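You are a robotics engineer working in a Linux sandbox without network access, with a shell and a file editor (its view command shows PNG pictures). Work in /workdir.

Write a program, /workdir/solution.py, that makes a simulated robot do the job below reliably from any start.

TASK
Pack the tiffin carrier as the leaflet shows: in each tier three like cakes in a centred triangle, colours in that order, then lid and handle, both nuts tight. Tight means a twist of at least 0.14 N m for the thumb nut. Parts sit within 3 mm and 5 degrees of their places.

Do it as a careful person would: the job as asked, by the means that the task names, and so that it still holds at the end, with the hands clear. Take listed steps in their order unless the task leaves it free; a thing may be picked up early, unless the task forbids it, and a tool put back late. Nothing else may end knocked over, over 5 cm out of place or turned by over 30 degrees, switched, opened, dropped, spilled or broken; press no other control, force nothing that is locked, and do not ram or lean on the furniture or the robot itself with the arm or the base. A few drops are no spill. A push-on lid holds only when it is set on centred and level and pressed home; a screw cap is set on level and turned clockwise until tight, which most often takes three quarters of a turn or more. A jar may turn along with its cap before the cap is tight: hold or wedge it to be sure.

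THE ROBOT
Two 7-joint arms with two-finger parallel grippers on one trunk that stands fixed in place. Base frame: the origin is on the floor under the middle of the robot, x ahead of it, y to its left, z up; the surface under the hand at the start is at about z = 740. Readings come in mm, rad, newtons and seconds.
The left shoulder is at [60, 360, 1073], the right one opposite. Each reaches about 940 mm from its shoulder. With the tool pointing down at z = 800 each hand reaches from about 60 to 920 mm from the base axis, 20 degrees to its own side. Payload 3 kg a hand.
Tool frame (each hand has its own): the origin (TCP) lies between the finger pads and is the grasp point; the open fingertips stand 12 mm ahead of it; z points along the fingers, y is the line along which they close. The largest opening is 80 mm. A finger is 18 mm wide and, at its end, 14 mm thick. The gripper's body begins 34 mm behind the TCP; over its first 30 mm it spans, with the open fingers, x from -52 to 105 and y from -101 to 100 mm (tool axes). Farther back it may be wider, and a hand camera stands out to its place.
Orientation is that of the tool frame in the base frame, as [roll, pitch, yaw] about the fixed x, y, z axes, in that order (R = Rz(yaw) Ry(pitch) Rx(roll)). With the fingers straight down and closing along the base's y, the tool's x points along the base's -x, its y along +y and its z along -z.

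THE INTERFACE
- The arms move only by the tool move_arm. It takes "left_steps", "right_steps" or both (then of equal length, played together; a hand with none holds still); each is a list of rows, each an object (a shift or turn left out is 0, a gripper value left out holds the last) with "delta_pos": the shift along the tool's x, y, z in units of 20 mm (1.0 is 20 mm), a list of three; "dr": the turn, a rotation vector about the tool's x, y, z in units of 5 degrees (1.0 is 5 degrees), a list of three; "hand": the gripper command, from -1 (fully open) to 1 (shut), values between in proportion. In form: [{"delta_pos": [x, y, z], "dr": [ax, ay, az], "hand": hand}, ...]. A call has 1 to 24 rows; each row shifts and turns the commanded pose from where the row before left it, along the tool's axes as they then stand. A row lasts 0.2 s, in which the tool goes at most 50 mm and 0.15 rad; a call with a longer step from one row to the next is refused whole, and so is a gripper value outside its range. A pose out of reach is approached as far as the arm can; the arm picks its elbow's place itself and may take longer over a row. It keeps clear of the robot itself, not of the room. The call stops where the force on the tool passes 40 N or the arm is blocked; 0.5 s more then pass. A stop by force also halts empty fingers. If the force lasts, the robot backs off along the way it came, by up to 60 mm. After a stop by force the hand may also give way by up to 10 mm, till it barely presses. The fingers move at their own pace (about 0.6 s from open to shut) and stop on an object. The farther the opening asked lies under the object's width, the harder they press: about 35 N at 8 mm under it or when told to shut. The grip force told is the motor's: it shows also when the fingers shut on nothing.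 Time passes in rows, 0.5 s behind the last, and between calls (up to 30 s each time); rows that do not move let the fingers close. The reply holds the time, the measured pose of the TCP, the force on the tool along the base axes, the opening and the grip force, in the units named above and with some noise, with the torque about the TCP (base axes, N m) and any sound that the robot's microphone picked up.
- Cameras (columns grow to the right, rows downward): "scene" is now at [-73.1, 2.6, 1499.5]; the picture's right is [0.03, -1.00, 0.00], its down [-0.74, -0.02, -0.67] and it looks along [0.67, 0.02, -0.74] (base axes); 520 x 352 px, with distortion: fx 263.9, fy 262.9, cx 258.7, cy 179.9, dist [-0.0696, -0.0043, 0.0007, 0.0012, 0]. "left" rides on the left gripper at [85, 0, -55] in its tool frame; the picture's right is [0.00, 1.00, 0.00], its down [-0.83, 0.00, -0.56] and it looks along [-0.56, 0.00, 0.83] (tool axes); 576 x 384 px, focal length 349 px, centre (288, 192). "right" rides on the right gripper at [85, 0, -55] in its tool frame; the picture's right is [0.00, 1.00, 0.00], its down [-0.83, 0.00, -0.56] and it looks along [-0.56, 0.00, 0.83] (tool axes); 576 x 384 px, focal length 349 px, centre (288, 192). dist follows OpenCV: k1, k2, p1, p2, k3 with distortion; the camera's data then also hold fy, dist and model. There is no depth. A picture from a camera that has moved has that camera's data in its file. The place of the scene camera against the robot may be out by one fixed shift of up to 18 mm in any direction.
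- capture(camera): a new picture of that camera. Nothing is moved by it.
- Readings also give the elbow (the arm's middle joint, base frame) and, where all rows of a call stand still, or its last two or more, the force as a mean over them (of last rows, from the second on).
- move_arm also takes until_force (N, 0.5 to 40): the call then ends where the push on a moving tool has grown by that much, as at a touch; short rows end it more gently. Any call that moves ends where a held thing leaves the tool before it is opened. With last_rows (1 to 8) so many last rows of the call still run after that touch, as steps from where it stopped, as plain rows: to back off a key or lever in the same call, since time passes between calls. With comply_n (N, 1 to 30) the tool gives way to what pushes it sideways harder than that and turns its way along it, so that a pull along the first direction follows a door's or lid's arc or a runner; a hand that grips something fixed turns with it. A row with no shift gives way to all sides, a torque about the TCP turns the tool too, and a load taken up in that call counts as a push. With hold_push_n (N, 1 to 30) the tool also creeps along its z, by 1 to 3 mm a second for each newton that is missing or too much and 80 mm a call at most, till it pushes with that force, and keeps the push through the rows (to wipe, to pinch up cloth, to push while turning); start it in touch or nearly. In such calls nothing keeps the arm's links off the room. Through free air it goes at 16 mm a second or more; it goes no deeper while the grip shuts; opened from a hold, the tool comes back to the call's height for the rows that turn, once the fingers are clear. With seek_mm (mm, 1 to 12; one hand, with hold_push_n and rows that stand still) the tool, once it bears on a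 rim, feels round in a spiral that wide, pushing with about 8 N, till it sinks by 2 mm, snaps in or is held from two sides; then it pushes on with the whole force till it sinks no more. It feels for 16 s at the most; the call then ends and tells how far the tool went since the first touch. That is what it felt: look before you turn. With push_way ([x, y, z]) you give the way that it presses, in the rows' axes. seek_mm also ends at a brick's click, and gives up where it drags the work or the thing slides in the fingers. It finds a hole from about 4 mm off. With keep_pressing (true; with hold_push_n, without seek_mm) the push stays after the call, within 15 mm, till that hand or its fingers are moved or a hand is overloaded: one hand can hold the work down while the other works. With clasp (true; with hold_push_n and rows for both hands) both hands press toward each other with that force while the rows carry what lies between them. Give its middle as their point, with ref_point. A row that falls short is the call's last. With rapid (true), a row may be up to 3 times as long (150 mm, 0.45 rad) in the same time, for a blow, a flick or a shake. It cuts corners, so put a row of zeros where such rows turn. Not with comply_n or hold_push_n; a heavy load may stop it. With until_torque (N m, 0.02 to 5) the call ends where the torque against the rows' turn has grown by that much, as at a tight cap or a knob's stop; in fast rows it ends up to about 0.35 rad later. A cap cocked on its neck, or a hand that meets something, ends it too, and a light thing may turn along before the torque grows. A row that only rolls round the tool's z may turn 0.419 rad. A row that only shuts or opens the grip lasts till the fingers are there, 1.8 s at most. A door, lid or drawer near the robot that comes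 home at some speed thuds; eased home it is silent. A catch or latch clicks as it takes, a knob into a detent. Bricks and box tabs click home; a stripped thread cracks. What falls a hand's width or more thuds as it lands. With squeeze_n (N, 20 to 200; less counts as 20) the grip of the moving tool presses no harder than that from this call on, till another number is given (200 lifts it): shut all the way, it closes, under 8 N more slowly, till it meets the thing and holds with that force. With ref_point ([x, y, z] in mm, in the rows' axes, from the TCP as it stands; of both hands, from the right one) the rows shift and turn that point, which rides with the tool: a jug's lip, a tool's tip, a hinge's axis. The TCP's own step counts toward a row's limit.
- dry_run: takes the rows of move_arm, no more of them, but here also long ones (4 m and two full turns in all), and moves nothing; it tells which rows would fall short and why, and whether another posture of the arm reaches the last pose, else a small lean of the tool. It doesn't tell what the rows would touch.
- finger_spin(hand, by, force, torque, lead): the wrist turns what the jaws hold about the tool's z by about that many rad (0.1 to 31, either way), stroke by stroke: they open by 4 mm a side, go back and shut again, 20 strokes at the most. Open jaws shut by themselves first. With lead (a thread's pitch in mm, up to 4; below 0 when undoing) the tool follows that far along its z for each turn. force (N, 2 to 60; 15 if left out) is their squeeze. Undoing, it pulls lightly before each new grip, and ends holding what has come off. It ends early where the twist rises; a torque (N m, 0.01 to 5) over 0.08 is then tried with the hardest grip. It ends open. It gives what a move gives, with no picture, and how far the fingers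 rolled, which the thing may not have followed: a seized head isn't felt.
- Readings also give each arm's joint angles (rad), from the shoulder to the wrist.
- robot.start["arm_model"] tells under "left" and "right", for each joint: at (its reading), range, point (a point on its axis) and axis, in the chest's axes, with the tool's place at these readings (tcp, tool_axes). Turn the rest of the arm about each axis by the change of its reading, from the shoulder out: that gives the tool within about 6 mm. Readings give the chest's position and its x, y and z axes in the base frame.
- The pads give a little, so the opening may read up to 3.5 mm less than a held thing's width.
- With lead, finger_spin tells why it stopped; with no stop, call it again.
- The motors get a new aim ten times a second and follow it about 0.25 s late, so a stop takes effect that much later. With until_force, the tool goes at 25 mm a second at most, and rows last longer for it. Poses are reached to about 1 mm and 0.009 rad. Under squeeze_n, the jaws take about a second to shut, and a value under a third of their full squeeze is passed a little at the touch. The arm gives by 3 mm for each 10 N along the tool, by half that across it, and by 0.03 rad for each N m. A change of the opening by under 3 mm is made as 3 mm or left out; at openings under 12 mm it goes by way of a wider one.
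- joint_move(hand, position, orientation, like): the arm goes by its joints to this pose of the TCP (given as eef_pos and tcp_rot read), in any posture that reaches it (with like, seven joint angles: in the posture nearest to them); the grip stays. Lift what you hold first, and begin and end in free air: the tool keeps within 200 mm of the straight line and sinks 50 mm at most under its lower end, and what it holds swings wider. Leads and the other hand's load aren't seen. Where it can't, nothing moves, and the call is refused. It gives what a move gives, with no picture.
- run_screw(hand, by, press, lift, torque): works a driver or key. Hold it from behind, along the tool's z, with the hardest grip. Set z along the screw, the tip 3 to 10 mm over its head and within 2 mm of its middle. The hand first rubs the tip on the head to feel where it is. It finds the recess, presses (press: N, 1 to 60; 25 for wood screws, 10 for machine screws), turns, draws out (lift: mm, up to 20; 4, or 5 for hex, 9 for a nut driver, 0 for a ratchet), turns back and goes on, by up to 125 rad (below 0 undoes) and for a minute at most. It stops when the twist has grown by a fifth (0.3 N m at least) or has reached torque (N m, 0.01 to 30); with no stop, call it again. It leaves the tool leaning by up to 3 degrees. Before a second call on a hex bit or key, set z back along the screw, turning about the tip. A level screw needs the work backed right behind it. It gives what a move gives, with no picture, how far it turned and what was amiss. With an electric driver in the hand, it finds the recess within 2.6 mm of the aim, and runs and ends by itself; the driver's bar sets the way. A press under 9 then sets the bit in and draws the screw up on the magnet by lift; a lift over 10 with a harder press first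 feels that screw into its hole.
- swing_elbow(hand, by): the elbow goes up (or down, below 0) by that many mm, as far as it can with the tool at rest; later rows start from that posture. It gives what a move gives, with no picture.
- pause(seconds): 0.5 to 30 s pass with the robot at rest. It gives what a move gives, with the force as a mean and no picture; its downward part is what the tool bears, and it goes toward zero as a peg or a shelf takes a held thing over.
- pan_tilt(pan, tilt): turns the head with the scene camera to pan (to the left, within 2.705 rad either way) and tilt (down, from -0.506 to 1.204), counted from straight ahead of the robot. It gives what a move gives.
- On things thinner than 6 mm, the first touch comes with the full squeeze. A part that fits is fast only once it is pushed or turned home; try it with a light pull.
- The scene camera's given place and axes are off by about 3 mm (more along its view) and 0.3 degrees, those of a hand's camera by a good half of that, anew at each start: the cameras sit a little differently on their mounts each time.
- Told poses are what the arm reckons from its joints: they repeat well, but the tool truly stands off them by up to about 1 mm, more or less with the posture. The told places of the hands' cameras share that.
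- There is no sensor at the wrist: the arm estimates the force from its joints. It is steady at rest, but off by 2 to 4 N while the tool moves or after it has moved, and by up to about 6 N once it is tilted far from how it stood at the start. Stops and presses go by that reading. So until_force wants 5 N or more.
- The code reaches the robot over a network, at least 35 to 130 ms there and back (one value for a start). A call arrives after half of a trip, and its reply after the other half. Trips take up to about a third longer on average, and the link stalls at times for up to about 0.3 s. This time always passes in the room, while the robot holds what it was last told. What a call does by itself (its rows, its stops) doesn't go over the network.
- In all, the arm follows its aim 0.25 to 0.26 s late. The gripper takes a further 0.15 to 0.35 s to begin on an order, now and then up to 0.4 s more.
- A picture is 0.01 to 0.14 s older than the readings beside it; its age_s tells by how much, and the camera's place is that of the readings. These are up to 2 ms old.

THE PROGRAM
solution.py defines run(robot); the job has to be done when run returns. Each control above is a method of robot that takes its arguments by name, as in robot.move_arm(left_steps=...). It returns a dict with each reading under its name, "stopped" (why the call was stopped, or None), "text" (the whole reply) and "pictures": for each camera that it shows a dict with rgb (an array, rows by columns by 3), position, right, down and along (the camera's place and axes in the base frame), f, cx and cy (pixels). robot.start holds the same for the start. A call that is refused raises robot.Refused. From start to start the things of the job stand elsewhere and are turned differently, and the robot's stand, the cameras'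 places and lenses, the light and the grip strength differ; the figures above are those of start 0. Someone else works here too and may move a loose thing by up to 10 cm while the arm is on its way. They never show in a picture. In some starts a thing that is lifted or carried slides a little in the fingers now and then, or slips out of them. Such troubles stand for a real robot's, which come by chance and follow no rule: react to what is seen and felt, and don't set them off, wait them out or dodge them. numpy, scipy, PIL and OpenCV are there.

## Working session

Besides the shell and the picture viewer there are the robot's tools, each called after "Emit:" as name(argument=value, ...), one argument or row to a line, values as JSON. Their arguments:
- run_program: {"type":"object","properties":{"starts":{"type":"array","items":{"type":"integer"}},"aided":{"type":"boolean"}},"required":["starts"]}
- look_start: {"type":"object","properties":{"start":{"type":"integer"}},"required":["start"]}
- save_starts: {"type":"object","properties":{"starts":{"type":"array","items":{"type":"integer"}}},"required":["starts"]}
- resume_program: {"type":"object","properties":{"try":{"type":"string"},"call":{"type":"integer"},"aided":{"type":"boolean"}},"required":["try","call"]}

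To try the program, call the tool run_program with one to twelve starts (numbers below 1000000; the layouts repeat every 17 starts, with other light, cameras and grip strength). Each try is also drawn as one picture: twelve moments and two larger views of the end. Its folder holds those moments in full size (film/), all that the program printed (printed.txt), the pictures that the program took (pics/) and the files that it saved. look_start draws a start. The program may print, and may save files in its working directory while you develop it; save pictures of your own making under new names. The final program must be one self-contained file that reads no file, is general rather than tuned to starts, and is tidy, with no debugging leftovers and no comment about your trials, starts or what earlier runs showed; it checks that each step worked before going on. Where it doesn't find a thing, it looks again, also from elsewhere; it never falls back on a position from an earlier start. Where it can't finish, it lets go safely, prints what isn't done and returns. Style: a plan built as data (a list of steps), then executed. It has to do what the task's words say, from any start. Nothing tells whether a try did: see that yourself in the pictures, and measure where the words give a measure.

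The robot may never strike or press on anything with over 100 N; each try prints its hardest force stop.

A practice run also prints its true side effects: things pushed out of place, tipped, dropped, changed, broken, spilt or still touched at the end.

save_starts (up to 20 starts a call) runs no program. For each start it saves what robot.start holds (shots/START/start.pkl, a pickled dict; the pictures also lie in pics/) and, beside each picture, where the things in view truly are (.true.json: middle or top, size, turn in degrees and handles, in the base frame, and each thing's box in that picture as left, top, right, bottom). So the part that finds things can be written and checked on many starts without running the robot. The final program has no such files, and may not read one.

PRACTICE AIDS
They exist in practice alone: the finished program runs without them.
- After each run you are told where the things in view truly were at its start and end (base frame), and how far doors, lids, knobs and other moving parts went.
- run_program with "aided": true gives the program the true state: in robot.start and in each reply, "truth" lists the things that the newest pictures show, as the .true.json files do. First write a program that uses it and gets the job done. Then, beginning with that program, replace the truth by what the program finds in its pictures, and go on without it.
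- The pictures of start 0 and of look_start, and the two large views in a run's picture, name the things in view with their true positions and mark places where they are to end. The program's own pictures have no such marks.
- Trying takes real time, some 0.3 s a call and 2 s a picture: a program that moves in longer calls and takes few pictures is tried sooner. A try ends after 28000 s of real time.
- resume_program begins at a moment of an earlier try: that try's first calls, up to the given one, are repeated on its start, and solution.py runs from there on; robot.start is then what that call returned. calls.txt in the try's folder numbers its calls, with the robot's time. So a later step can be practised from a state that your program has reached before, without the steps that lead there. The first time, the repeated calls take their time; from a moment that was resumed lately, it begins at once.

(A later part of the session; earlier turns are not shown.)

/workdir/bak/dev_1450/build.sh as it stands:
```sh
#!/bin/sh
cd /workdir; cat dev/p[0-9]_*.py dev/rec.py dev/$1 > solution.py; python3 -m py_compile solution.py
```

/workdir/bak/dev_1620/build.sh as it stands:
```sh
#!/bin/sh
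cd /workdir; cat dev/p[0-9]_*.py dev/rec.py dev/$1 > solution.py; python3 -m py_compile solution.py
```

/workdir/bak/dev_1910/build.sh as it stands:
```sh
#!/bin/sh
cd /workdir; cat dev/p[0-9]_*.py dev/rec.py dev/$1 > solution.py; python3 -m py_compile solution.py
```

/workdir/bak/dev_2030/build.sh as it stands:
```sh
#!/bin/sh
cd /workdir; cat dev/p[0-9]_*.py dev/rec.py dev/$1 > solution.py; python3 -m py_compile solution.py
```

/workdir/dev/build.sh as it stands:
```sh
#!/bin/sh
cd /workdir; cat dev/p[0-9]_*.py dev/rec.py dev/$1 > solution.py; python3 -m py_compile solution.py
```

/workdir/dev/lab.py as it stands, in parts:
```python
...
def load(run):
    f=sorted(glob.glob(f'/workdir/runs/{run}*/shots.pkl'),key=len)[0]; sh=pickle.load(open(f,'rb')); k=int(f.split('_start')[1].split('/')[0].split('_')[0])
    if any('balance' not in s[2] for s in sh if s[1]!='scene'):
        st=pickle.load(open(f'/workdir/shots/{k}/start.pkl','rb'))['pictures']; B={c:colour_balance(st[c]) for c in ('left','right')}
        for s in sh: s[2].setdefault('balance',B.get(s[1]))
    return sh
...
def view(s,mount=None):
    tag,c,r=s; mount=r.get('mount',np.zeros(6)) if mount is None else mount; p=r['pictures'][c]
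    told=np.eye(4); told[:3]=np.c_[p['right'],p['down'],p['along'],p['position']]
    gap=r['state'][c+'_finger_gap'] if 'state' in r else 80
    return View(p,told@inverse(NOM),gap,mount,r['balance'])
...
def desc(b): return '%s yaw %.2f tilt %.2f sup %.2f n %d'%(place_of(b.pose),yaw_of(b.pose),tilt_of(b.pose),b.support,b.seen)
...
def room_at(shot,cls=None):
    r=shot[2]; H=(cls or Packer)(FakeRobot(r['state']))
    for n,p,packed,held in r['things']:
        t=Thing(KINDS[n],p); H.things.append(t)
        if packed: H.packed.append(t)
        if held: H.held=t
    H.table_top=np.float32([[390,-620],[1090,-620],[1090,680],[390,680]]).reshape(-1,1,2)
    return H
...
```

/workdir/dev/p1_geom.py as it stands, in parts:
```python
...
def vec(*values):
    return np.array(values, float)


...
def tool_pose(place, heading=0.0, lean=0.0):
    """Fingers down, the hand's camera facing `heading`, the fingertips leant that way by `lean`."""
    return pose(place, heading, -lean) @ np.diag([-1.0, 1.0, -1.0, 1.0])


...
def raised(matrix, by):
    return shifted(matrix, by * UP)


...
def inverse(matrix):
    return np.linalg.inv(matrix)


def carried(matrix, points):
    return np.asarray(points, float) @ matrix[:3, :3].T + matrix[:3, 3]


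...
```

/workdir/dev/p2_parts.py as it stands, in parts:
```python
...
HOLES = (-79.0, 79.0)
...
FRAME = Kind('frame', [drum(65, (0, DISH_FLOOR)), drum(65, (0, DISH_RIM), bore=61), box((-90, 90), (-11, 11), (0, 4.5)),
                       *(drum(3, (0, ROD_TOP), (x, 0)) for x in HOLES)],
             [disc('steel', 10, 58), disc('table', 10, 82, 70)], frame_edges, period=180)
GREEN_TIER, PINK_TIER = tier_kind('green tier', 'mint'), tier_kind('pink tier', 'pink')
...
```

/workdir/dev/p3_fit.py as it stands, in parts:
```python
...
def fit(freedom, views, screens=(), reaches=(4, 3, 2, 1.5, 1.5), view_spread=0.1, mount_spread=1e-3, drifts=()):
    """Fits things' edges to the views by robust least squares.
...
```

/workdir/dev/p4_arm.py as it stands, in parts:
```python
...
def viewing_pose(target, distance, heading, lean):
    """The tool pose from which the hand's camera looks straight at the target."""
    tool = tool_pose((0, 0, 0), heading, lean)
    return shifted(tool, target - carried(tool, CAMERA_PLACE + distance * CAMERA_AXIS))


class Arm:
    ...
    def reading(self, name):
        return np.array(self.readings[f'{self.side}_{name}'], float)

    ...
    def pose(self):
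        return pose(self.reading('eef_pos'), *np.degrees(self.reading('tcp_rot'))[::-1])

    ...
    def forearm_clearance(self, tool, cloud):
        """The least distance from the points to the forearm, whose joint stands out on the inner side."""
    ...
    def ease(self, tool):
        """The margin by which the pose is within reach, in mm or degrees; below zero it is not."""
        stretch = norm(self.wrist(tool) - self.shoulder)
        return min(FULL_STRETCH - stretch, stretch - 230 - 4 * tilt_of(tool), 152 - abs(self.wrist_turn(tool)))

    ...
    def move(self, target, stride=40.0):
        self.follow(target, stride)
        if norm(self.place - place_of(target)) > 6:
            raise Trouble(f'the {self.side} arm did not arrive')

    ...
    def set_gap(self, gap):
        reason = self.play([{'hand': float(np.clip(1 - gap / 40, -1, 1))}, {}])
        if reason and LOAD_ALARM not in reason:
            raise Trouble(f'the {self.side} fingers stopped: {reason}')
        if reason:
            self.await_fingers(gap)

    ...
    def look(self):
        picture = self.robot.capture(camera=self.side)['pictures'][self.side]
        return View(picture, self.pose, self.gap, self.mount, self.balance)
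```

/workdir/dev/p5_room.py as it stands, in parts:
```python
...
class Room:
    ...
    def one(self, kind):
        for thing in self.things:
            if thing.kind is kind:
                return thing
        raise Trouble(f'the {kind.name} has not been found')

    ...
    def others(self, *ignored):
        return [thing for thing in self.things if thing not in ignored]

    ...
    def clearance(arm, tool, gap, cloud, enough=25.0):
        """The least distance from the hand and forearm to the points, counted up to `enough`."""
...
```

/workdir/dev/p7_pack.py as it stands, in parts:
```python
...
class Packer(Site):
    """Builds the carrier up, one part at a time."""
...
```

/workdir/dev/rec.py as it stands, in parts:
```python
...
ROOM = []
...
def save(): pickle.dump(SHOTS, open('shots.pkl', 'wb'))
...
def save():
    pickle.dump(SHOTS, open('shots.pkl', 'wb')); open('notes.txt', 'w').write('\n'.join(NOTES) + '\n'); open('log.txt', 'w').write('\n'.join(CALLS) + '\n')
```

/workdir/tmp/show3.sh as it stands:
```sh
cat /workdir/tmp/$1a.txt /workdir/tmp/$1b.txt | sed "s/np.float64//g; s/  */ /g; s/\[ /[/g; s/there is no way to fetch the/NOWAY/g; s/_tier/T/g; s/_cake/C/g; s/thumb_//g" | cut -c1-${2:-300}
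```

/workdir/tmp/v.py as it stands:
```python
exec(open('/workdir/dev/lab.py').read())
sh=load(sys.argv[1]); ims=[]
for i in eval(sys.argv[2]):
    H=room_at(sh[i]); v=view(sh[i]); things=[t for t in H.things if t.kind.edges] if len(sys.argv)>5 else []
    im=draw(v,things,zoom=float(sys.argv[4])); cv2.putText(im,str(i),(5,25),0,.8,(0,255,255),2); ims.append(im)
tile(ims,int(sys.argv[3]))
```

```bash
cd /workdir; sed -n '1,200p' runs/064_start111/notes.txt | grep -n "" | sed -n '20,100p' | cut -c1-190
```

```text
20:        74.27
21:[32] 316s l under gap 79.8 grip 0.0 Fz 0.7 handle [557.9  165.62 740.  ] yaw 84.1 in hand [ 0.32  0.23 77.1 ] tilt 0.0 sup 0.97/845
22:        handle [558.19 165.7  739.81] yaw 84.1 in hand [ 0.04  0.34 77.29] tilt 0.0 sup 1.00/237
23:[32] 325s l taken gap 74.1 grip 22.0 Fz 2.1 handle [558.08 165.67 740.  ] yaw 84.1 in hand [-0.22 -0.2  26.8 ] tilt 0.0 sup 0.97/845
24:        4.33
25:[34] 351s l under gap 24.0 grip 0.0 Fz 1.0 frame [689.95 223.78 740.  ] yaw 137.1 in hand [-0.17 62.47 71.02] tilt 0.0 sup 0.91/1341
26:        frame [690.43 224.2  740.6 ] yaw 136.3 in hand [-0.67 62.88 70.42] tilt 0.1 sup 0.96/179
27:[34] 360s l taken gap 2.9 grip 21.9 Fz 0.6 frame [690.21 224.   740.  ] yaw 137.1 in hand [ 0.13 62.89 20.6 ] tilt 0.1 sup 0.91/1341
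28:        23.97
29:[40] 420s l mount gap 79.8 grip 0.1 Fz 1.3 [-0.49 -0.1  -0.07 -0.06  0.03  0.19]
30:        frame [609.85 124.31 740.17] yaw 136.7  tilt 0.1 sup 0.96/2454
31:[45] 472s r mount gap 80.0 grip 0.1 Fz -1.0 [ 0.42  1.22 -0.2  -0.1  -0.02 -0.08]
32:        frame [610.41 123.29 740.33] yaw 136.5  tilt 0.1 sup 0.96/2270
33:[45] 472s l fill gap 79.8 grip 0.1 Fz 0.3 green tier
34:        []
35:        0
36:[47] 493s l carrier gap 79.8 grip 0.1 Fz 0.2 frame [609.61 124.43 740.32] yaw -43.2  tilt 0.1 sup 0.98/1071
37:[49] 506s l under gap 25.8 grip 0.1 Fz 0.3 green tier [767.93 387.73 740.  ] yaw 107.2 in hand [ -0.49 -61.73  86.32] tilt 0.0 sup 0.99/1135
38:        green tier [768.14 387.6  740.63] yaw 107.2 in hand [ -0.73 -61.67  85.69] tilt 0.1 sup 0.93/250
39:[49] 514s l taken gap 2.6 grip 22.3 Fz 0.3 green tier [768.   387.69 740.  ] yaw 107.2 in hand [  0.16 -62.86  36.7 ] tilt 0.1 sup 0.99/1135
40:        6.25
41:[50] 520s l sight gap 2.6 grip 22.1 Fz -0.2 green tier [609.71 124.51 937.81] yaw 136.6 in hand [  0.16 -62.86  36.7 ] tilt 0.3 sup 0.99/1135
42:        green tier [609.91 124.67 938.98] yaw 136.8 in hand [  0.02 -62.65  35.53] tilt 0.2 sup 0.94/211
43:        green tier [609.6  124.85 938.45] yaw 136.7 in hand [  0.37 -62.57  36.07] tilt 0.3 sup 0.94/211
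44:[50] 520s l carrier gap 2.6 grip 22.1 Fz -0.2 frame [609.64 123.86 740.17] yaw -43.3  tilt 0.2 sup 0.98/161
45:[50] 523s l aligned gap 2.6 grip 22.8 Fz -2.0 [-0.04  0.43  0.48  0.05  0.21 -0.09]
46:[51] 525s l sight gap 2.6 grip 22.1 Fz -1.7 green tier [608.41 123.8  879.32] yaw 136.8 in hand [  0.02 -62.65  35.53] tilt 0.3 sup 0.99/1135
47:        green tier [609.23 123.98 879.67] yaw 137.0 in hand [ -0.7  -62.24  35.17] tilt 0.0 sup 0.92/208
48:        green tier [608.56 124.26 878.61] yaw 136.7 in hand [  0.   -62.16  36.25] tilt 0.9 sup 0.93/210
49:[51] 525s l engaged gap 2.6 grip 22.1 Fz -1.7 False
50:        green tier [609.23 123.98 879.67] yaw 137.0 in hand [ -0.7  -62.24  35.17] tilt 0.0 sup 0.99/1135
51:[51] 535s l seated gap 2.6 grip 21.6 Fz -0.1 [0.69 0.4  9.62]
52:[53] 555s l carrier gap 80.0 grip 0.0 Fz -0.3 frame [609.81 124.55 740.58] yaw -43.3  tilt 0.2 sup 0.95/485
53:        green tier [608.94 123.7  748.37] yaw -43.5  tilt 0.1 sup 0.96/722
54:[53] 555s l fill gap 80.0 grip 0.0 Fz -0.3 green tier
55:        [[-0.0, -1.2, 7.8]]
56:        0
57:[53] 555s l fill gap 80.0 grip 0.0 Fz -0.3 red cake
58:        []
59:        0
60:[55] 574s r under gap 52.0 grip 0.1 Fz 0.0 red cake [ 669.43 -239.68  740.  ] yaw 0.0 in hand [-0.71 -0.13 68.9 ] tilt 0.0 sup 1.00/216
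61:        red cake [ 668.91 -239.75  740.84] yaw -0.0 in hand [-0.19 -0.11 68.06] tilt 0.0 sup 1.00/72
62:[55] 595s r taken gap 34.6 grip 0.9 Fz -1.2 red cake [ 669.07 -239.7   740.  ] yaw 0.0 in hand [ 0.49 -0.12 19.  ] tilt 0.0 sup 1.00/216
63:        20.93
64:[56] 602s r sight gap 34.6 grip 0.9 Fz -0.5 red cake [616.07  98.91 938.6 ] yaw 96.6 in hand [ 0.49  0.   19.  ] tilt 0.3 sup 1.00/216
65:        red cake [616.07  98.91 940.  ] yaw 96.6 in hand [ 0.49  0.01 17.6 ] tilt 0.3 sup 0.83/43
66:        red cake [616.08  98.91 940.01] yaw 96.6 in hand [ 0.49 -0.   17.59] tilt 0.3 sup 0.83/43
67:[56] 602s l carrier gap 80.0 grip 0.1 Fz 0.3 frame [610.1  123.12 740.8 ] yaw -43.7  tilt 0.2 sup 0.82/194
68:        green tier [609.55 122.51 748.11] yaw -43.6  tilt 0.1 sup 0.96/372
69:[57] 606s r sight gap 34.6 grip 0.7 Fz -0.3 red cake [617.38  97.37 806.8 ] yaw 96.5 in hand [ 0.49  0.01 17.6 ] tilt 0.4 sup 1.00/216
70:        red cake [617.38  97.37 806.83] yaw 96.5 in hand [ 0.49  0.   17.56] tilt 0.4 sup 0.98/51
71:        red cake [617.37  97.37 806.84] yaw 96.5 in hand [ 0.49  0.01 17.56] tilt 0.4 sup 0.98/51
72:[57] 606s l carrier gap 80.0 grip 0.0 Fz 0.4 frame [610.3  123.17 741.09] yaw -43.8  tilt 0.2 sup 0.84/96
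73:        green tier [609.61 122.53 748.01] yaw -43.7  tilt 0.0 sup 0.90/209
74:[57] 611s r seated gap 34.6 grip 0.9 Fz -0.5 [ 22.75 -13.16   7.43]
75:[59] 636s l carrier gap 80.0 grip 0.1 Fz 0.3 frame [608.31 124.61 741.2 ] yaw -43.9  tilt 0.2 sup 0.70/353
76:        green tier [608.79 125.2  749.79] yaw -43.4  tilt 0.1 sup 0.93/695
77:        red cake [616.18  98.66 756.01] yaw -43.7  tilt 0.0 sup 1.00/132
78:[59] 636s l fill gap 80.0 grip 0.1 Fz 0.3 red cake
79:        [[23.6, -14.2, 6.2]]
80:        0
81:[61] 655s l under gap 52.0 grip 0.0 Fz 0.9 red cake [470.63  -8.   740.  ] yaw -0.0 in hand [-7.73 -0.29 69.48] tilt 0.0 sup 1.00/187
82:        red cake [470.91  -7.54 740.22] yaw -0.0 in hand [-7.81  0.25 69.24] tilt 0.0 sup 1.00/72
83:[61] 667s l taken gap 35.4 grip 0.9 Fz 1.6 red cake [470.71  -7.72 740.  ] yaw 0.0 in hand [-2.    0.51 19.7 ] tilt 0.0 sup 1.00/187
84:        23.68
85:[62] 672s l sight gap 35.4 grip 0.8 Fz -0.5 red cake [584.62 131.72 939.3 ] yaw 6.4 in hand [-2.  -0.  19.7] tilt 0.1 sup 1.00/187
86:        red cake [584.62 131.72 939.39] yaw 6.4 in hand [-1.99 -0.   19.61] tilt 0.1 sup 0.85/58
87:        red cake [584.63 131.71 939.38] yaw 6.4 in hand [-2.   -0.   19.62] tilt 0.1 sup 0.85/58
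88:[62] 672s l carrier gap 35.4 grip 0.8 Fz -0.5 frame [607.76 123.85 740.96] yaw -42.6  tilt 0.1 sup 0.82/171
89:        green tier [607.84 125.85 749.55] yaw -43.2  tilt 0.2 sup 0.88/333
90:[63] 676s l sight gap 35.4 grip 1.2 Fz 1.4 red cake [581.78 132.32 808.39] yaw 6.9 in hand [-1.99 -0.   19.61] tilt 0.2 sup 1.00/187
91:        red cake [581.78 132.32 809.06] yaw 6.9 in hand [-1.91 -0.01 18.95] tilt 0.1 sup 0.90/61
92:        red cake [581.88 132.3  808.98] yaw 6.9 in hand [-2.02 -0.   19.01] tilt 0.1 sup 0.93/62
93:[63] 676s l carrier gap 35.4 grip 1.2 Fz 1.4 frame [608.27 124.33 740.8 ] yaw -42.3 in hand [-37.62  -1.5   83.35] tilt 0.1 sup 0.66/80
94:        green tier [608.11 125.66 750.88] yaw -43.3 in hand [-35.94  -0.28  73.39] tilt 0.4 sup 0.79/171
95:[63] 682s l seated gap 35.4 grip 0.6 Fz 0.4 [-22.78 -13.33   7.59]
96:[65] 701s l carrier gap 80.0 grip 0.0 Fz 0.2 frame [607.89 124.25 740.86] yaw -42.7  tilt 0.2 sup 0.95/462
97:        green tier [607.81 126.09 750.35] yaw -42.9  tilt 0.5 sup 0.97/726
98:        red cake [615.14  99.46 758.88] yaw -43.5  tilt 0.0 sup 1.00/144
99:        red cake [582.8  131.34 758.88] yaw -43.3  tilt 0.0 sup 1.00/132
100:[65] 701s l fill gap 80.0 grip 0.0 Fz 0.2 red cake
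```

```bash
cd /workdir; grep -n "TROUBLE" runs/064_start105/notes.txt | head -8; n=$(grep -n "not seen on its rod" runs/064_start105/notes.txt | head -1 | cut -d: -f1); sed -n "$((n-32)),$((n+4))p" runs/064_start105/notes.txt | cut -c1-190; sh tmp/show3.sh b 20 | wc -l;  sh tmp/show3.sh b 700 | grep "<\|FAIL"
```

```text
25:TROUBLE 373.1 there is no way to fetch the green cake
36:TROUBLE 553.3 the right fingers stopped: stopped in row 1 (right hand): the force on the tool passed its limit at 40 N (the readings are from after the stop); the commanded pose is now the measured one
41:TROUBLE 637.8 the right arm stopped short: stopped in row 4 (right hand): the held thing left the tool; the commanded pose is now the measured one
46:TROUBLE 723.3 the left arm stopped short: stopped in row 3 (left hand): the force on the tool passed its limit at 40 N (the readings are from after the stop); the commanded pose is now the measured one
356:TROUBLE 1886.0 the left arm stopped short: stopped in row 4 (left hand): the held thing left the tool; the commanded pose is now the measured one
521:TROUBLE 2482.8 the thumb nut is not seen on its rod
531:TROUBLE 2626.1 not found: thumb nut
541:TROUBLE 2766.3 not found: thumb nut
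[233] 2448s r sight gap 25.7 grip 37.1 Fz 4.1 thumb nut [703.07  37.8  916.18] yaw 129.8 in hand [ 0.53 -0.41 14.82] tilt 0.2 sup 1.00/228
        thumb nut [703.35  37.49 916.44] yaw 129.8 in hand [ 0.93 -0.29 14.56] tilt 0.0 sup 0.99/67
        thumb nut [696.54  41.37 912.03] yaw 129.8 in hand [-6.91 -0.18 18.97] tilt 4.4 sup 0.91/60
[233] 2448s r engaged gap 25.7 grip 37.1 Fz 4.1 False
        thumb nut [703.35  37.49 916.44] yaw 129.8 in hand [ 0.93 -0.29 14.56] tilt 0.0 sup 1.00/228
[234] 2450s r sight gap 25.7 grip 37.1 Fz -2.4 thumb nut [703.25  36.89 936.54] yaw 129.8 in hand [ 0.93 -0.29 14.56] tilt 0.0 sup 1.00/228
        thumb nut [703.31  36.77 936.35] yaw 129.8 in hand [ 1.04 -0.22 14.75] tilt 1.0 sup 1.00/66
        thumb nut [696.61  40.57 931.99] yaw 129.8 in hand [-6.66 -0.1  19.11] tilt 3.3 sup 0.88/59
[234] 2450s l carrier gap 40.0 grip 0.1 Fz -1.7 frame [636.37  74.41 741.  ] yaw -29.9  tilt 0.2 sup 0.80/143
        lid [634.51  75.99 875.04] yaw -29.8  tilt 0.2 sup 0.69/61
        handle [635.24  76.24 903.99] yaw -29.5  tilt 0.1 sup 0.73/68
[234] 2456s r aligned gap 25.7 grip 37.2 Fz -1.1 [-0.05  0.    0.46  0.18  0.11  0.33]
[235] 2458s r sight gap 25.7 grip 37.4 Fz 3.0 thumb nut [704.68  34.75 916.34] yaw 130.3 in hand [ 1.04 -0.22 14.75] tilt 0.1 sup 1.00/228
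        thumb nut [704.88  34.83 916.59] yaw 130.3 in hand [ 1.16 -0.4  14.49] tilt 0.1 sup 1.00/68
        thumb nut [700.34  37.26 913.75] yaw 130.3 in hand [-3.93 -0.24 17.42] tilt 2.9 sup 0.97/64
[235] 2458s r engaged gap 25.7 grip 37.4 Fz 3.0 False
        thumb nut [704.88  34.83 916.59] yaw 130.3 in hand [ 1.16 -0.4  14.49] tilt 0.1 sup 1.00/228
[236] 2460s r sight gap 25.7 grip 36.5 Fz -1.2 thumb nut [704.76  35.11 937.29] yaw 130.4 in hand [ 1.16 -0.4  14.49] tilt 0.2 sup 1.00/228
        thumb nut [704.67  34.85 937.25] yaw 130.3 in hand [ 1.21 -0.12 14.53] tilt 1.2 sup 1.00/67
        thumb nut [699.41  37.78 933.89] yaw 130.3 in hand [-4.76 -0.05 17.99] tilt 1.9 sup 0.95/63
[236] 2460s l carrier gap 40.0 grip 0.1 Fz 0.0 frame [637.93  72.77 741.05] yaw -30.2  tilt 0.1 sup 0.82/146
        lid [636.29  73.81 875.04] yaw -29.8  tilt 0.2 sup 0.74/60
        handle [638.07  73.21 903.67] yaw -29.8  tilt 0.1 sup 0.94/89
[236] 2463s r aligned gap 25.7 grip 36.6 Fz -0.2 [-0.14 -0.1   0.31  0.03 -0.08 -0.01]
[237] 2465s r sight gap 25.7 grip 36.5 Fz 0.1 thumb nut [706.65  33.94 919.33] yaw 130.2 in hand [ 1.21 -0.12 14.53] tilt 0.2 sup 1.00/228
        thumb nut [706.9   34.29 918.95] yaw 130.2 in hand [ 1.27 -0.56 14.91] tilt 0.2 sup 1.00/67
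        thumb nut [702.73  36.47 916.48] yaw 130.2 in hand [-3.34 -0.37 17.56] tilt 2.5 sup 0.97/65
[237] 2465s r engaged gap 25.7 grip 36.5 Fz 0.1 True
        thumb nut [706.9   34.29 918.95] yaw 130.2 in hand [ 1.27 -0.56 14.91] tilt 0.2 sup 1.00/228
[237] 2465s r seated gap 25.7 grip 36.5 Fz 0.1 [ 78.92  -0.   177.97]
[239] 2483s l nut gap 44.1 grip 0.1 Fz -2.2 thumb nut [700.2   27.21 916.31] yaw -29.8 in hand [ 8.82 -3.02 62.61] tilt 0.2 sup 0.16/24
        handle [646.38  82.88 903.63] yaw -45.3 in hand [30.93 71.19 75.22] tilt 0.3 sup 0.32/68
TROUBLE 2482.8 the thumb nut is not seen on its rod
[251] 2534s l carrier gap 80.0 grip 0.0 Fz -1.7 frame [637.75  72.78 740.94] yaw -29.9  tilt 0.2 sup 0.78/83
        lid [636.33  73.57 875.02] yaw -29.8  tilt 0.2 sup 0.93/268
        handle [638.01  72.89 904.53] yaw -29.4  tilt 0.6 sup 0.90/415
[263] 2581s l carrier gap 80.0 grip 0.0 Fz -1.1 frame [636.54  75.02 740.92] yaw -28.6  tilt 0.2 sup 0.66/71
55
```

```bash
cd /workdir; sed -n '100,125p' runs/064_start111/notes.txt | cut -c1-190; python3 tmp/v.py 064_start111 "[52,53,58,59,64,65,66,67,68]" 3 0.9 e
```

```text
[65] 701s l fill gap 80.0 grip 0.0 Fz 0.2 red cake
        [[23.5, -14.5, 8.5], [-21.9, -13.2, 8.5]]
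        0
[67] 714s l under gap 52.0 grip 0.1 Fz 0.7 red cake [816.25 166.91 740.  ] yaw 0.0 in hand [ 6.67  0.71 68.79] tilt 0.0 sup 1.00/216
        red cake [815.56 166.89 741.32] yaw 0.0 in hand [ 6.73  0.04 67.46] tilt 0.0 sup 1.00/72
[68] 727s l taken gap 35.4 grip 0.4 Fz 1.0 red cake [815.49 166.88 740.  ] yaw 0.0 in hand [ 2.08 -0.07 19.59] tilt 0.0 sup 1.00/216
        34.83
[70] 732s l sight gap 35.4 grip 0.5 Fz -0.4 red cake [625.66 145.38 938.7 ] yaw -63.0 in hand [ 2.08 -0.   19.59] tilt 0.2 sup 1.00/216
        red cake [625.66 145.39 940.3 ] yaw -63.0 in hand [ 1.87 -0.01 18.01] tilt 0.2 sup 0.97/58
        red cake [625.81 145.55 940.43] yaw -63.0 in hand [ 2.08 -0.   17.85] tilt 0.2 sup 0.97/58
[70] 732s l carrier gap 35.4 grip 0.5 Fz -0.4 frame [608.33 124.51 740.71] yaw -42.6  tilt 0.1 sup 0.94/311
        green tier [607.55 126.15 750.43] yaw -42.0  tilt 0.6 sup 0.86/333
[72] 737s l sight gap 35.4 grip 0.5 Fz 0.8 red cake [624.91 145.98 809.4 ] yaw -62.1 in hand [ 1.87 -0.01 18.01] tilt 0.3 sup 1.00/216
        red cake [624.91 145.98 808.98] yaw -62.1 in hand [ 1.93 -0.01 18.43] tilt 0.3 sup 0.77/46
        red cake [624.87 145.94 808.94] yaw -62.1 in hand [ 1.87 -0.01 18.47] tilt 0.3 sup 0.77/46
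[72] 737s l carrier gap 35.4 grip 0.5 Fz 0.8 frame [608.15 124.52 740.57] yaw -42.4 in hand [-16.07   2.15  89.8 ] tilt 0.1 sup 0.72/103
        green tier [607.87 126.66 749.85] yaw -42.3 in hand [-15.89   0.47  80.41] tilt 0.7 sup 0.58/193
TROUBLE 736.7 the carrier is not where it was
[85] 816s l carrier gap 80.0 grip 0.1 Fz 1.1 frame [608.23 124.09 740.76] yaw -42.7  tilt 0.0 sup 0.93/442
        green tier [607.79 126.35 750.1 ] yaw -42.9  tilt 0.8 sup 0.96/721
[87] 823s l carrier gap 80.0 grip 0.0 Fz -0.1 frame [607.95 124.32 740.88] yaw -42.7  tilt 0.1 sup 0.95/452
        green tier [607.65 126.61 750.25] yaw -42.9  tilt 1.0 sup 0.98/717
        red cake [615.1   99.64 758.1 ] yaw -43.5  tilt 0.0 sup 1.00/144
        red cake [582.73 131.57 758.1 ] yaw -43.2  tilt 0.0 sup 1.00/132
[87] 823s l fill gap 80.0 grip 0.0 Fz -0.1 red cake
        [[23.8, -14.7, 7.8], [-21.6, -13.3, 7.8]]
```

View /workdir/tmp/s.png

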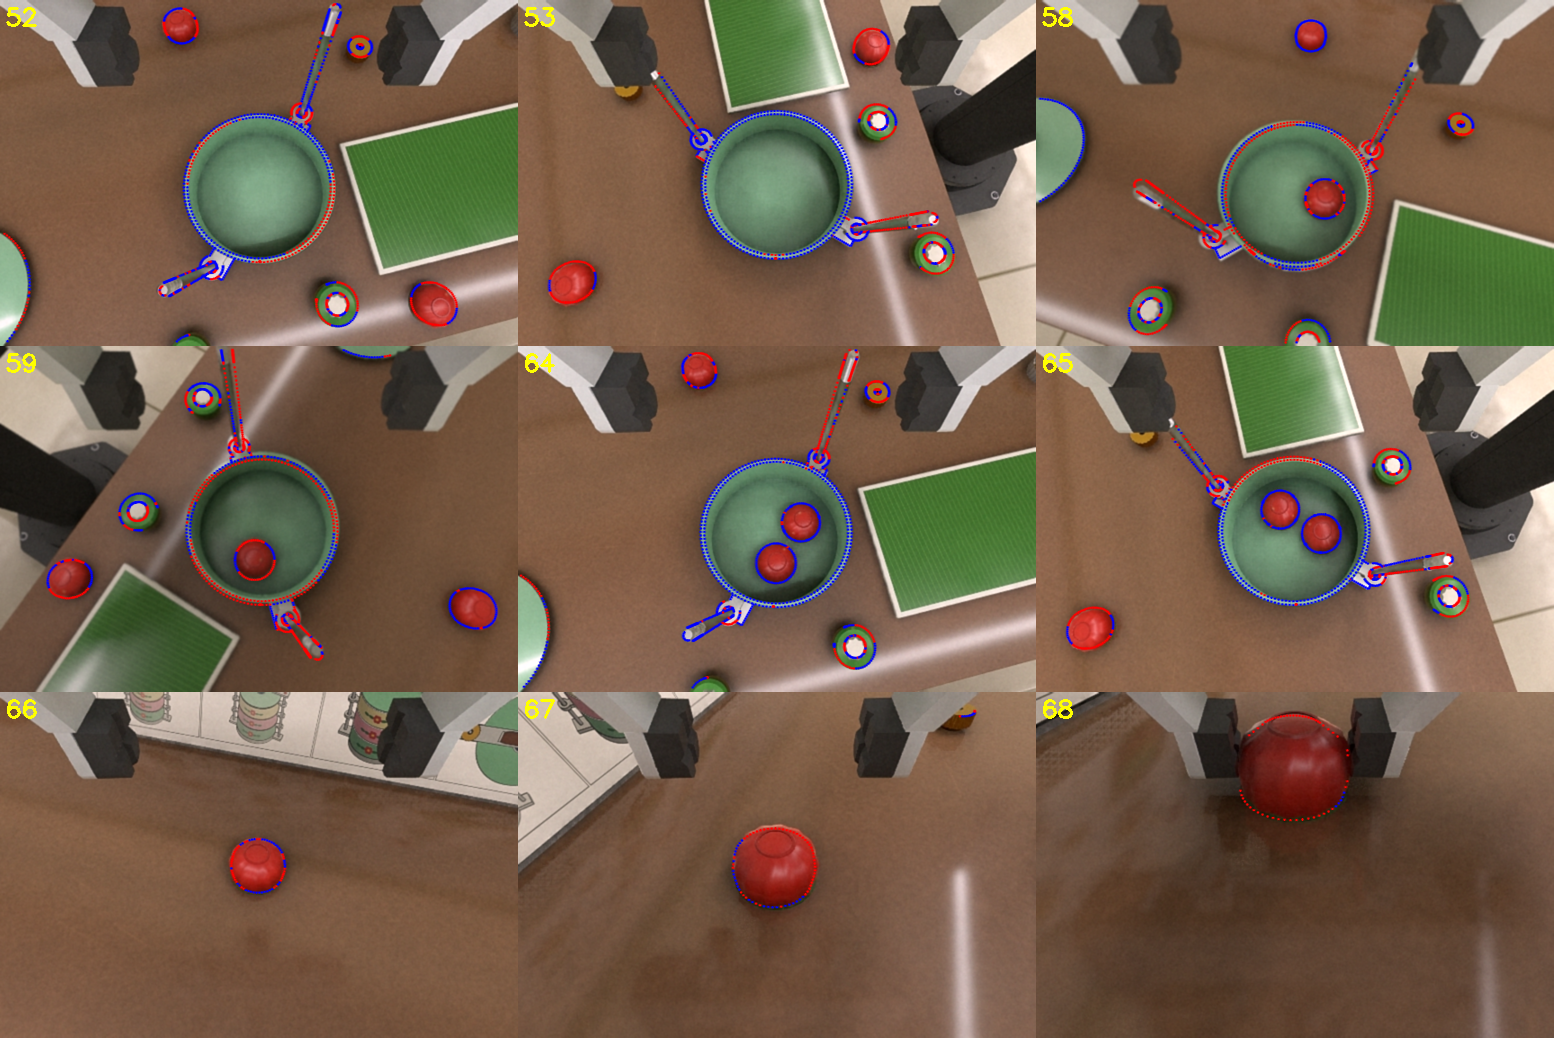

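```bash
cd /workdir; awk '($2>524 && $2<541) || ($2>600 && $2<640)' runs/064_start111/log.txt | sed 's/<[a-z]* joints allow.*//' | cut -c1-200; cat > tmp/t97.py <<'EOF'
exec(open('/workdir/dev/lab.py').read())
sh=load('064_start111')
for i in (53,59,65,87):
    H=room_at(sh[i]); V=[view(sh[i-1]),view(sh[i])]; t=H.one(GREEN_TIER); f=H.one(FRAME)
    for _ in range(2): fit({t:(3,3,4,2),f:(3,2,2,2)},V,H.others(t,f),view_spread=0.2)
    print(i,desc(t),t.pose[:2,2]*57,'|',desc(f),f.pose[:2,2]*57)
EOF
python3 tmp/t97.py
```

```text
[50] 525.1 l move_arm n8  {'until_force': 8} -> [626.4 183.6 915.2] h -16.2 t 1.0 F [ 1.2  0.8 -1.7] M [0.02 0.09 0.13] gap 2.6 grip 22.1  
[51] 528.7 l move_arm n13  {'until_force': 10} -> [627.6 184.3 851.9] h -16.2 t 0.9 F [0.8 0.  0.8] M [ 0.21 -0.01  0.02] gap 2.6 grip 21.4  
[51] 531.9 l move_arm n13  {'until_force': 10} -> [628.1 184.2 793.4] h -16.6 t 1.0 F [0.9 0.8 0.1] M [-0.06  0.01  0.02] gap 2.6 grip 22.0  
[51] 532.9 l move_arm n2   -> [627.4 183.3 791.2] h -16.6 t 0.7 F [ 0.5  1.5 -1.1] M [-0.11 -0.05  0.05] gap 2.6 grip 21.9  
[51] 535.2 l move_arm n12  {'until_force': 6} -> [627.8 183.4 785. ] h -16.6 t 0.5 F [ 1.6  0.7 -0.1] M [-0.13  0.03  0.04] gap 2.6 grip 21.6 stopped in row 8 (left hand): the force on the tool change
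[51] 536.6 l move_arm n2 [16.0]  -> [626.8 183.1 784.9] h -16.6 t 0.8 F [ 0.3  0.1 -0.1] M [0.02 0.05 0.02] gap 15.7 grip 0.1  
[51] 538.2 l move_arm n5   -> [627.2 183.4 829.9] h -16.6 t 0.8 F [ 1.2 -0.1 -0.2] M [-0.06  0.05 -0.08] gap 15.7 grip 0.0  
[51] 539.4 l move_arm n3   -> [627.4 183.5 889.5] h -16.2 t 1.0 F [ 1.5 -0.1 -0.6] M [-0.07  0.18 -0.01] gap 15.7 grip 0.0  
[55] 602.0 r move_arm n16   -> [616.   99.4 957.6] h -253.8 t 0.2 F [ 0.3  1.1 -0.5] M [-0.04  0.14  0.06] gap 34.6 grip 0.9  
[56] 603.6 r move_arm n3   -> [616.6  97.8 942.3] h -253.9 t 0.1 F [0.  1.6 0.3] M [-0.25  0.13  0.15] gap 34.6 grip 0.7  
[56] 606.0 r move_arm n9   -> [617.2  97.7 824.4] h -253.9 t 0.5 F [ 2.3  1.2 -0.3] M [0.17 0.26 0.05] gap 34.6 grip 0.7  
[57] 608.4 r move_arm n7   -> [616.6  98.3 779.8] h -254.5 t 0.1 F [ 1.4  1.  -1. ] M [-0.03  0.09  0.03] gap 34.6 grip 0.6  
[57] 609.4 r move_arm n2   -> [616.6  98.3 779.8] h -254.0 t 0.1 F [ 1.4  1.3 -0.4] M [-0.11  0.09  0.  ] gap 34.6 grip 0.0  
[57] 610.4 r move_arm n2   -> [616.9  97.8 773.8] h -254.0 t 0.6 F [2.  0.6 0.2] M [0.01 0.17 0.35] gap 35.0 grip 1.4  
[57] 611.4 r move_arm n2   -> [616.8  97.8 773. ] h -254.0 t 0.1 F [ 1.7  0.3 -0.5] M [0.04 0.18 0.29] gap 34.6 grip 0.9  
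[57] 612.8 r move_arm n2 [41.0]  -> [616.7  97.9 773.9] h -254.0 t 0.1 F [ 1.4  1.  -0.5] M [-0.04  0.11  0.23] gap 40.6 grip 0.1  
[57] 614.4 r move_arm n5   -> [617.2  98.2 818.5] h -254.0 t 0.1 F [ 0.9  1.6 -0.6] M [-0.21  0.29  0.04] gap 40.6 grip 0.2  
[57] 615.8 r move_arm n4   -> [616.   98.2 923.5] h -254.0 t 0.1 F [ 1.   1.7 -1. ] M [-0.06  0.1  -0.09] gap 40.6 grip 0.1  
[57] 620.0 r move_arm n18   -> [ 449.  -520.8 1108.1] h -0.3 t 0.1 F [ 1.1  0.9 -0.7] M [ 0.    0.34 -0.11] gap 40.6 grip 0.0  
[57] 624.2 r move_arm n18   -> [596.9 120.8 977.6] h 16.4 t 13.8 F [ 1.8  1.2 -0.5] M [0.   0.43 0.09] gap 40.6 grip 0.2  
[57] 625.2 r move_arm n2   -> [599.9 119.5 976. ] h 16.4 t 14.0 F [ 3.2  0.7 -1.4] M [-0.11  0.44  0.08] gap 40.6 grip 0.1  
[57] 626.6 r move_arm n2 [80.0]  -> [599.8 119.6 975.9] h 16.4 t 14.0 F [ 2.8  0.8 -1.2] M [-0.12  0.39  0.1 ] gap 79.5 grip 0.0  
[58] 631.0 r move_arm n18   -> [ 450.3 -520.7 1109.4] h 0.1 t 0.3 F [ 0.8  1.7 -0.7] M [0.08 0.17 0.03] gap 79.5 grip 0.1  
[58] 636.0 r move_arm n21   -> [605.3 130.3 973.7] h -239.0 t 22.1 F [ 1.5  0.7 -0.5] M [-0.1   0.28 -0.02] gap 79.5 grip 0.1  
53 [608.96 123.74 748.43] yaw -43.48 tilt 0.16 sup 0.96 n 724 [ 0.02 -0.15] | [609.68 124.75 740.95] yaw -43.32 tilt 0.29 sup 0.94 n 480 [ 0.21 -0.2 ]
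59 [607.44 122.9  747.68] yaw -42.78 tilt 2.87 sup 0.69 n 514 [1.87 2.15] | [608.79 122.92 739.34] yaw -42.58 tilt 1.26 sup 0.64 n 368 [ 1.15 -0.48]
65 [607.49 127.35 750.96] yaw -42.85 tilt 2.79 sup 0.96 n 702 [ 0.75 -2.67] | [607.68 124.46 740.91] yaw -42.73 tilt 0.28 sup 0.93 n 451 [ 0.25 -0.12]
87 [607.38 127.61 751.03] yaw -42.85 tilt 2.75 sup 0.95 n 695 [ 0.81 -2.61] | [607.8  124.52 741.29] yaw -42.73 tilt 0.21 sup 0.95 n 451 [ 0.2  -0.07]
```

```bash
cd /workdir; cat > tmp/t97.py <<'EOF'
exec(open('/workdir/dev/lab.py').read())
sh=load('064_start111')
for i in (52,53,56,57,58,59,62,63,64,65):
    H=room_at(sh[i]); V=[view(sh[i])]; t=H.one(GREEN_TIER); f=H.one(FRAME)
    for _ in range(3): fit({t:(3,3,4,2),f:(3,1,1,2)},V,H.others(t,f),view_spread=0.1)
    print(i,sh[i][1],desc(t),t.pose[:2,2]*57,'|',desc(f),f.pose[:2,2]*57)
H=room_at(sh[57]); arm=H.arms[1]; f=H.one(FRAME)
for z in (824,800,780,773):
    tool=tool_pose((616.8,97.8,z),-254)
    print(z,'clear %.1f'%H.clearance(arm,tool,41,f.skin),'forearm %.1f'%arm.forearm_clearance(tool,f.skin),'ease %.0f'%arm.ease(tool),[carried(inverse(tool),carried(f.pose,(x,0,180))) for x in HOLES])
print(sh[57][2]['state']['right_joint angles'],sh[57][2]['state']['right_elbow'])
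EOF
python3 tmp/t97.py; grep -n "" runs/064_start111/calls.txt | awk -F: '$1>1' | grep -E " (60[0-9]|61[0-9])\.[0-9]" | head; ls runs/064_start111 runs/064_start111/film
```

```text
52 left [608.6  123.32 748.66] yaw -43.52 tilt 0.35 sup 0.98 n 367 [ 0.35 -0.03] | [609.88 123.6  740.66] yaw -43.37 tilt 0.15 sup 0.96 n 263 [0.09 0.12]
53 left [609.19 124.   748.3 ] yaw -43.41 tilt 0.18 sup 0.95 n 356 [-0.18 -0.02] | [609.76 125.32 740.46] yaw -43.21 tilt 0.26 sup 0.94 n 225 [ 0.1  -0.24]
56 right [609.52 122.38 748.09] yaw -43.61 tilt 0.16 sup 0.95 n 368 [0.15 0.07] | [609.93 122.99 740.18] yaw -43.72 tilt 0.42 sup 0.81 n 192 [0.37 0.19]
57 right [609.68 122.29 747.99] yaw -43.77 tilt 0.24 sup 0.89 n 206 [-0.02  0.24] | [610.16 122.89 742.52] yaw -43.91 tilt 0.32 sup 0.74 n 98 [ 0.22 -0.23]
58 right [607.92 126.37 750.95] yaw -43.00 tilt 2.52 sup 0.96 n 356 [ 1.16 -2.22] | [608.68 122.93 739.34] yaw -42.73 tilt 1.27 sup 0.62 n 162 [ 1.24 -0.21]
59 right [610.25 120.48 750.98] yaw -43.35 tilt 5.67 sup 0.66 n 236 [-1.3   5.48] | [608.14 123.52 742.68] yaw -43.10 tilt 0.31 sup 0.81 n 195 [0.31 0.04]
62 left [607.02 127.2  749.92] yaw -42.87 tilt 2.60 sup 0.95 n 367 [ 0.98 -2.39] | [607.85 124.06 740.29] yaw -42.43 tilt 0.17 sup 0.83 n 161 [0.16 0.06]
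63 left [607.27 127.4  749.83] yaw -42.75 tilt 2.77 sup 0.98 n 207 [ 1.13 -2.52] | [608.9  124.24 741.43] yaw -42.32 tilt 1.51 sup 0.92 n 95 [-1.39 -0.58]
64 left [607.08 126.87 751.17] yaw -42.86 tilt 2.70 sup 0.96 n 351 [ 1.14 -2.44] | [607.94 123.2  740.59] yaw -42.78 tilt 0.27 sup 0.96 n 259 [0.1  0.25]
65 left [607.78 127.88 751.03] yaw -42.88 tilt 3.05 sup 0.97 n 361 [ 0.57 -2.98] | [607.96 124.99 740.26] yaw -42.56 tilt 0.16 sup 0.88 n 189 [ 0.08 -0.14]
824 clear 11.4 forearm 58.5 ease 79 [array([-94.2 ,  38.69, -97.02]), array([ 42.24, -40.99, -96.59])]
800 clear 10.8 forearm 36.1 ease 77 [array([ -94.2 ,   38.69, -121.02]), array([  42.24,  -40.99, -120.59])]
780 clear 10.8 forearm 18.4 ease 74 [array([ -94.2 ,   38.69, -141.02]), array([  42.24,  -40.99, -140.59])]
773 clear 10.7 forearm 12.4 ease 73 [array([ -94.2 ,   38.69, -148.02]), array([  42.24,  -40.99, -147.59])]
[0.096, 1.056, 0.817, 1.414, -0.829, 1.025, -0.763] [355.9, -271.0, 1179.0]
289:289 602.0 s move_arm
290:290 602.1 s capture
291:291 603.6 s move_arm
292:292 606.0 s move_arm
293:293 606.1 s capture
294:294 608.4 s move_arm
295:295 609.4 s move_arm
296:296 610.4 s move_arm
297:297 611.4 s move_arm
298:298 612.8 s move_arm
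runs/064_start111:
calls.txt
film
film.png
log.txt
notes.txt
pics
printed.txt
shots.pkl
solution.py

runs/064_start111/film:
00_0s.png
01_47s.png
02_119s.png
03_189s.png
04_267s.png
05_372s.png
06_516s.png
07_718s.png
08_952s.png
09_1235s.png
10_1492s.png
11_1695s.png
```

```bash
cd /workdir; awk '($2>605 && $2<625)' runs/064_start111/log.txt | cut -c150-400; cat dev/mkresume.py; cat > dev/e12.py <<'EOF'
_run = run
def run(robot):
    try:
        H = Packer(robot); ROOM.append(H)
        left, right = H.arms
        def tr(tag):
            T = robot.capture(camera='scene')['truth']
            print(tag, right.place, 'F', right.reading('contact_force'), 'M', right.reading('moment'), right.reading('elbow'), [(t['name'][7:], t['centre'], t['yaw']) for t in T if ('frame' in t['name'] or 'tier' in t['name']) and abs(t['centre'][1] - 124) < 30])
        tr('begin')
        target = vec(600, 125, 900)
        left.move(viewing_pose(target, 300, -50, 35))
        left.look()
        left.move(viewing_pose(target, 300, -90, 40))
        left.look()
        for z in (800, 790, 780, 773.8, 773):
            right.move(tool_pose((616.8, 97.9, z), -254), stride=8)
            left.look(); tr('down %d' % z)
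        right.set_gap(41); tr('open')
        right.move(raised(right.pose, 45), stride=12); left.look(); tr('up')
        right.move(raised(right.pose, 105)); left.look(); tr('up2')
        left.move(tool_pose((450, 520, 1110)))
        right.move(tool_pose((450, -520, 1110))); tr('park')
        right.move(tool_pose((599.9, 119.5, 976), 16.4, -14)); tr('look')
    finally: save()
EOF
sh dev/build.sh e12.py
```

```text
about the tool's z of: [3.491, -2.967]>
rn about the tool's z of: [3.491, -2.967]>
rn about the tool's z of: [3.491, -2.967]>
ut the tool's z of: [3.491, -2.967]>
about the tool's z of: [3.491, -2.967]>
w a turn about the tool's z of: [3.491, -2.967]>
rn about the tool's z of: [3.491, -2.967]>
rn about the tool's z of: [3.142, -2.967]>
turn about the tool's z of: [3.316, -3.316]>
about the tool's z of: [1.92, -3.84]>
"""python3 dev/mkresume.py RUN SHOT FIRST_STEP LAST_STEP [recover]: wrapper that restores the believed state."""
exec(open('/workdir/dev/lab.py').read())
sh=load(sys.argv[1]); i=int(sys.argv[2]); r=sh[i][2]
H=room_at(sh[0]); H.read_survey([view(s) for s in sh[:8]])
last={s[1]:s[2] for s in sh[:i+1]}
things=[(n,np.round(p,4).tolist(),bool(k)) for n,p,k,h in r['things']]
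open('/workdir/dev/resume.py','w').write(f'''

def run(robot):
    robot.start.setdefault('chest position', [0, 0, 1073])
    robot.start['pictures'] = {{c: robot.capture(camera=c)['pictures'][c] for c in ('left', 'right')}}
    H = Packer(robot); ROOM.append(H)
    K = {{k.name: k for k in STOCK}}
    for n, p, k in {things}:
        H.things.append(Thing(K[n], np.array(p)))
        if k: H.packed.append(H.things[-1])
    H.table_top = np.float32({H.table_top.tolist()})
    for arm, m, b in zip(H.arms, {[last[c]['mount'].tolist() for c in ('left','right')]}, {[last[c]['balance'].tolist() for c in ('left','right')]}):
        arm.mount, arm.balance = np.array(m), np.array(b)
    if H.packed: H.site = Thing(CARRIER, H.packed[0].pose)
    try:
        if {len(sys.argv)>5}: print(carry_out(H, Step('recover', Packer.recover)))
        for step in PLAN[{sys.argv[3]}:{sys.argv[4]}] + [LAST_STEP]:
            ok = carry_out(H, step); print(step.name, ok)
            if not ok: break
    finally: save()
''')
```

Emit:
resume_program(
  try="064_start111",
  call=292,
  aided=true,
)

```text
start 111: the program crashed; ended at 606 s after 0 calls; force stops 0; side effects: tingkat red2 is still touched; picture: runs/065_start111/film.png
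truly, at the start (base frame, mm): tiffin frame middle [673.0, 144.0, 830.0], turned -88.0 degrees; tiffin tier middle [769.0, 387.0, 763.0], turned -73.0 degrees; ang ku cake middle [817.0, 166.0, 751.0], turned 42.0 degrees; ang ku cake middle [472.0, -8.0, 751.0], turned 99.0 degrees; ang ku cake middle [669.0, -240.0, 751.0], turned -160.0 degrees; tiffin tier middle [790.0, -78.0, 763.0], turned -169.0 degrees; pandan cup cake middle [482.0, 216.0, 751.0], turned -25.0 degrees; pandan cup cake middle [495.0, 80.0, 751.0], turned -129.0 degrees; pandan cup cake middle [483.0, -231.0, 751.0], turned 157.0 degrees; tiffin tier middle [661.0, 607.0, 763.0], turned 99.0 degrees; apam cake middle [590.0, -289.0, 759.0], turned -54.0 degrees; apam cake middle [518.0, -292.0, 759.0], turned -109.0 degrees; apam cake middle [730.0, -220.0, 753.0], turned -81.0 degrees; tiffin lid middle [573.0, 365.0, 755.0], turned -86.0 degrees; tiffin handle middle [559.0, 165.0, 762.0], turned -96.0 degrees; thumb nut middle [876.0, 101.0, 747.0], turned 21.0 degrees
truly, at the end (base frame, mm): tiffin frame middle [611.0, 123.0, 830.0], turned -43.0 degrees; tiffin tier middle [610.0, 123.0, 771.0], turned -44.0 degrees; ang ku cake middle [817.0, 166.0, 751.0], turned 42.0 degrees; ang ku cake middle [472.0, -8.0, 751.0], turned 99.0 degrees; ang ku cake middle [617.0, 99.0, 817.0], turned -60.0 degrees; tiffin tier middle [540.0, 700.0, 763.0], turned -124.0 degrees; pandan cup cake middle [482.0, 216.0, 751.0], turned -25.0 degrees; pandan cup cake middle [495.0, 80.0, 751.0], turned -129.0 degrees; pandan cup cake middle [483.0, -231.0, 751.0], turned 157.0 degrees; tiffin tier middle [661.0, 607.0, 763.0], turned 99.0 degrees; apam cake middle [590.0, -289.0, 759.0], turned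 -54.0 degrees; apam cake middle [518.0, -292.0, 759.0], turned -109.0 degrees; apam cake middle [730.0, -220.0, 753.0], turned -81.0 degrees; tiffin lid middle [581.0, 419.0, 755.0], turned -86.0 degrees; tiffin handle middle [541.0, 519.0, 762.0], turned 174.0 degrees; thumb nut middle [740.0, -20.0, 747.0], turned 31.0 degrees
Traceback (most recent call last):
  File "solution.py", line 2004, in run
    H = Packer(robot); ROOM.append(H)
  File "solution.py", line 1616, in __init__
    super().__init__(robot)
    ~~~~~~~~~~~~~~~~^^^^^^^
  File "solution.py", line 1186, in __init__
    super().__init__(robot)
    ~~~~~~~~~~~~~~~~^^^^^^^
  File "solution.py", line 939, in __init__
    self.arms = [Arm(robot, side, readings) for side in ('left', 'right')]
                 ~~~^^^^^^^^^^^^^^^^^^^^^^^
  File "solution.py", line 721, in __init__
    self.balance = colour_balance(readings['pictures'][side])
                                  ~~~~~~~~~~~~~~~~~~~~^^^^^^
KeyError: 'left'
```

```bash
cd /workdir; python3 - <<'EOF'
s=open('/workdir/dev/e12.py').read()
if "robot.start['pictures']" not in s:
    s=s.replace("        H = Packer(robot)","        robot.start.setdefault('chest position', [0, 0, 1073])\n        robot.start['pictures'] = {c: robot.capture(camera=c)['pictures'][c] for c in ('left', 'right')}\n        H = Packer(robot)")
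open('/workdir/dev/e12.py','w').write(s)
EOF
sh dev/build.sh e12.py; tail -30 solution.py | head -12
```

```text
    return r
Arm.call = _logged
def save():
    pickle.dump(SHOTS, open('shots.pkl', 'wb')); open('notes.txt', 'w').write('\n'.join(NOTES) + '\n'); open('log.txt', 'w').write('\n'.join(CALLS) + '\n')
_run = run
def run(robot):
    try:
        robot.start.setdefault('chest position', [0, 0, 1073])
        robot.start['pictures'] = {c: robot.capture(camera=c)['pictures'][c] for c in ('left', 'right')}
        H = Packer(robot); ROOM.append(H)
        left, right = H.arms
        def tr(tag):
```

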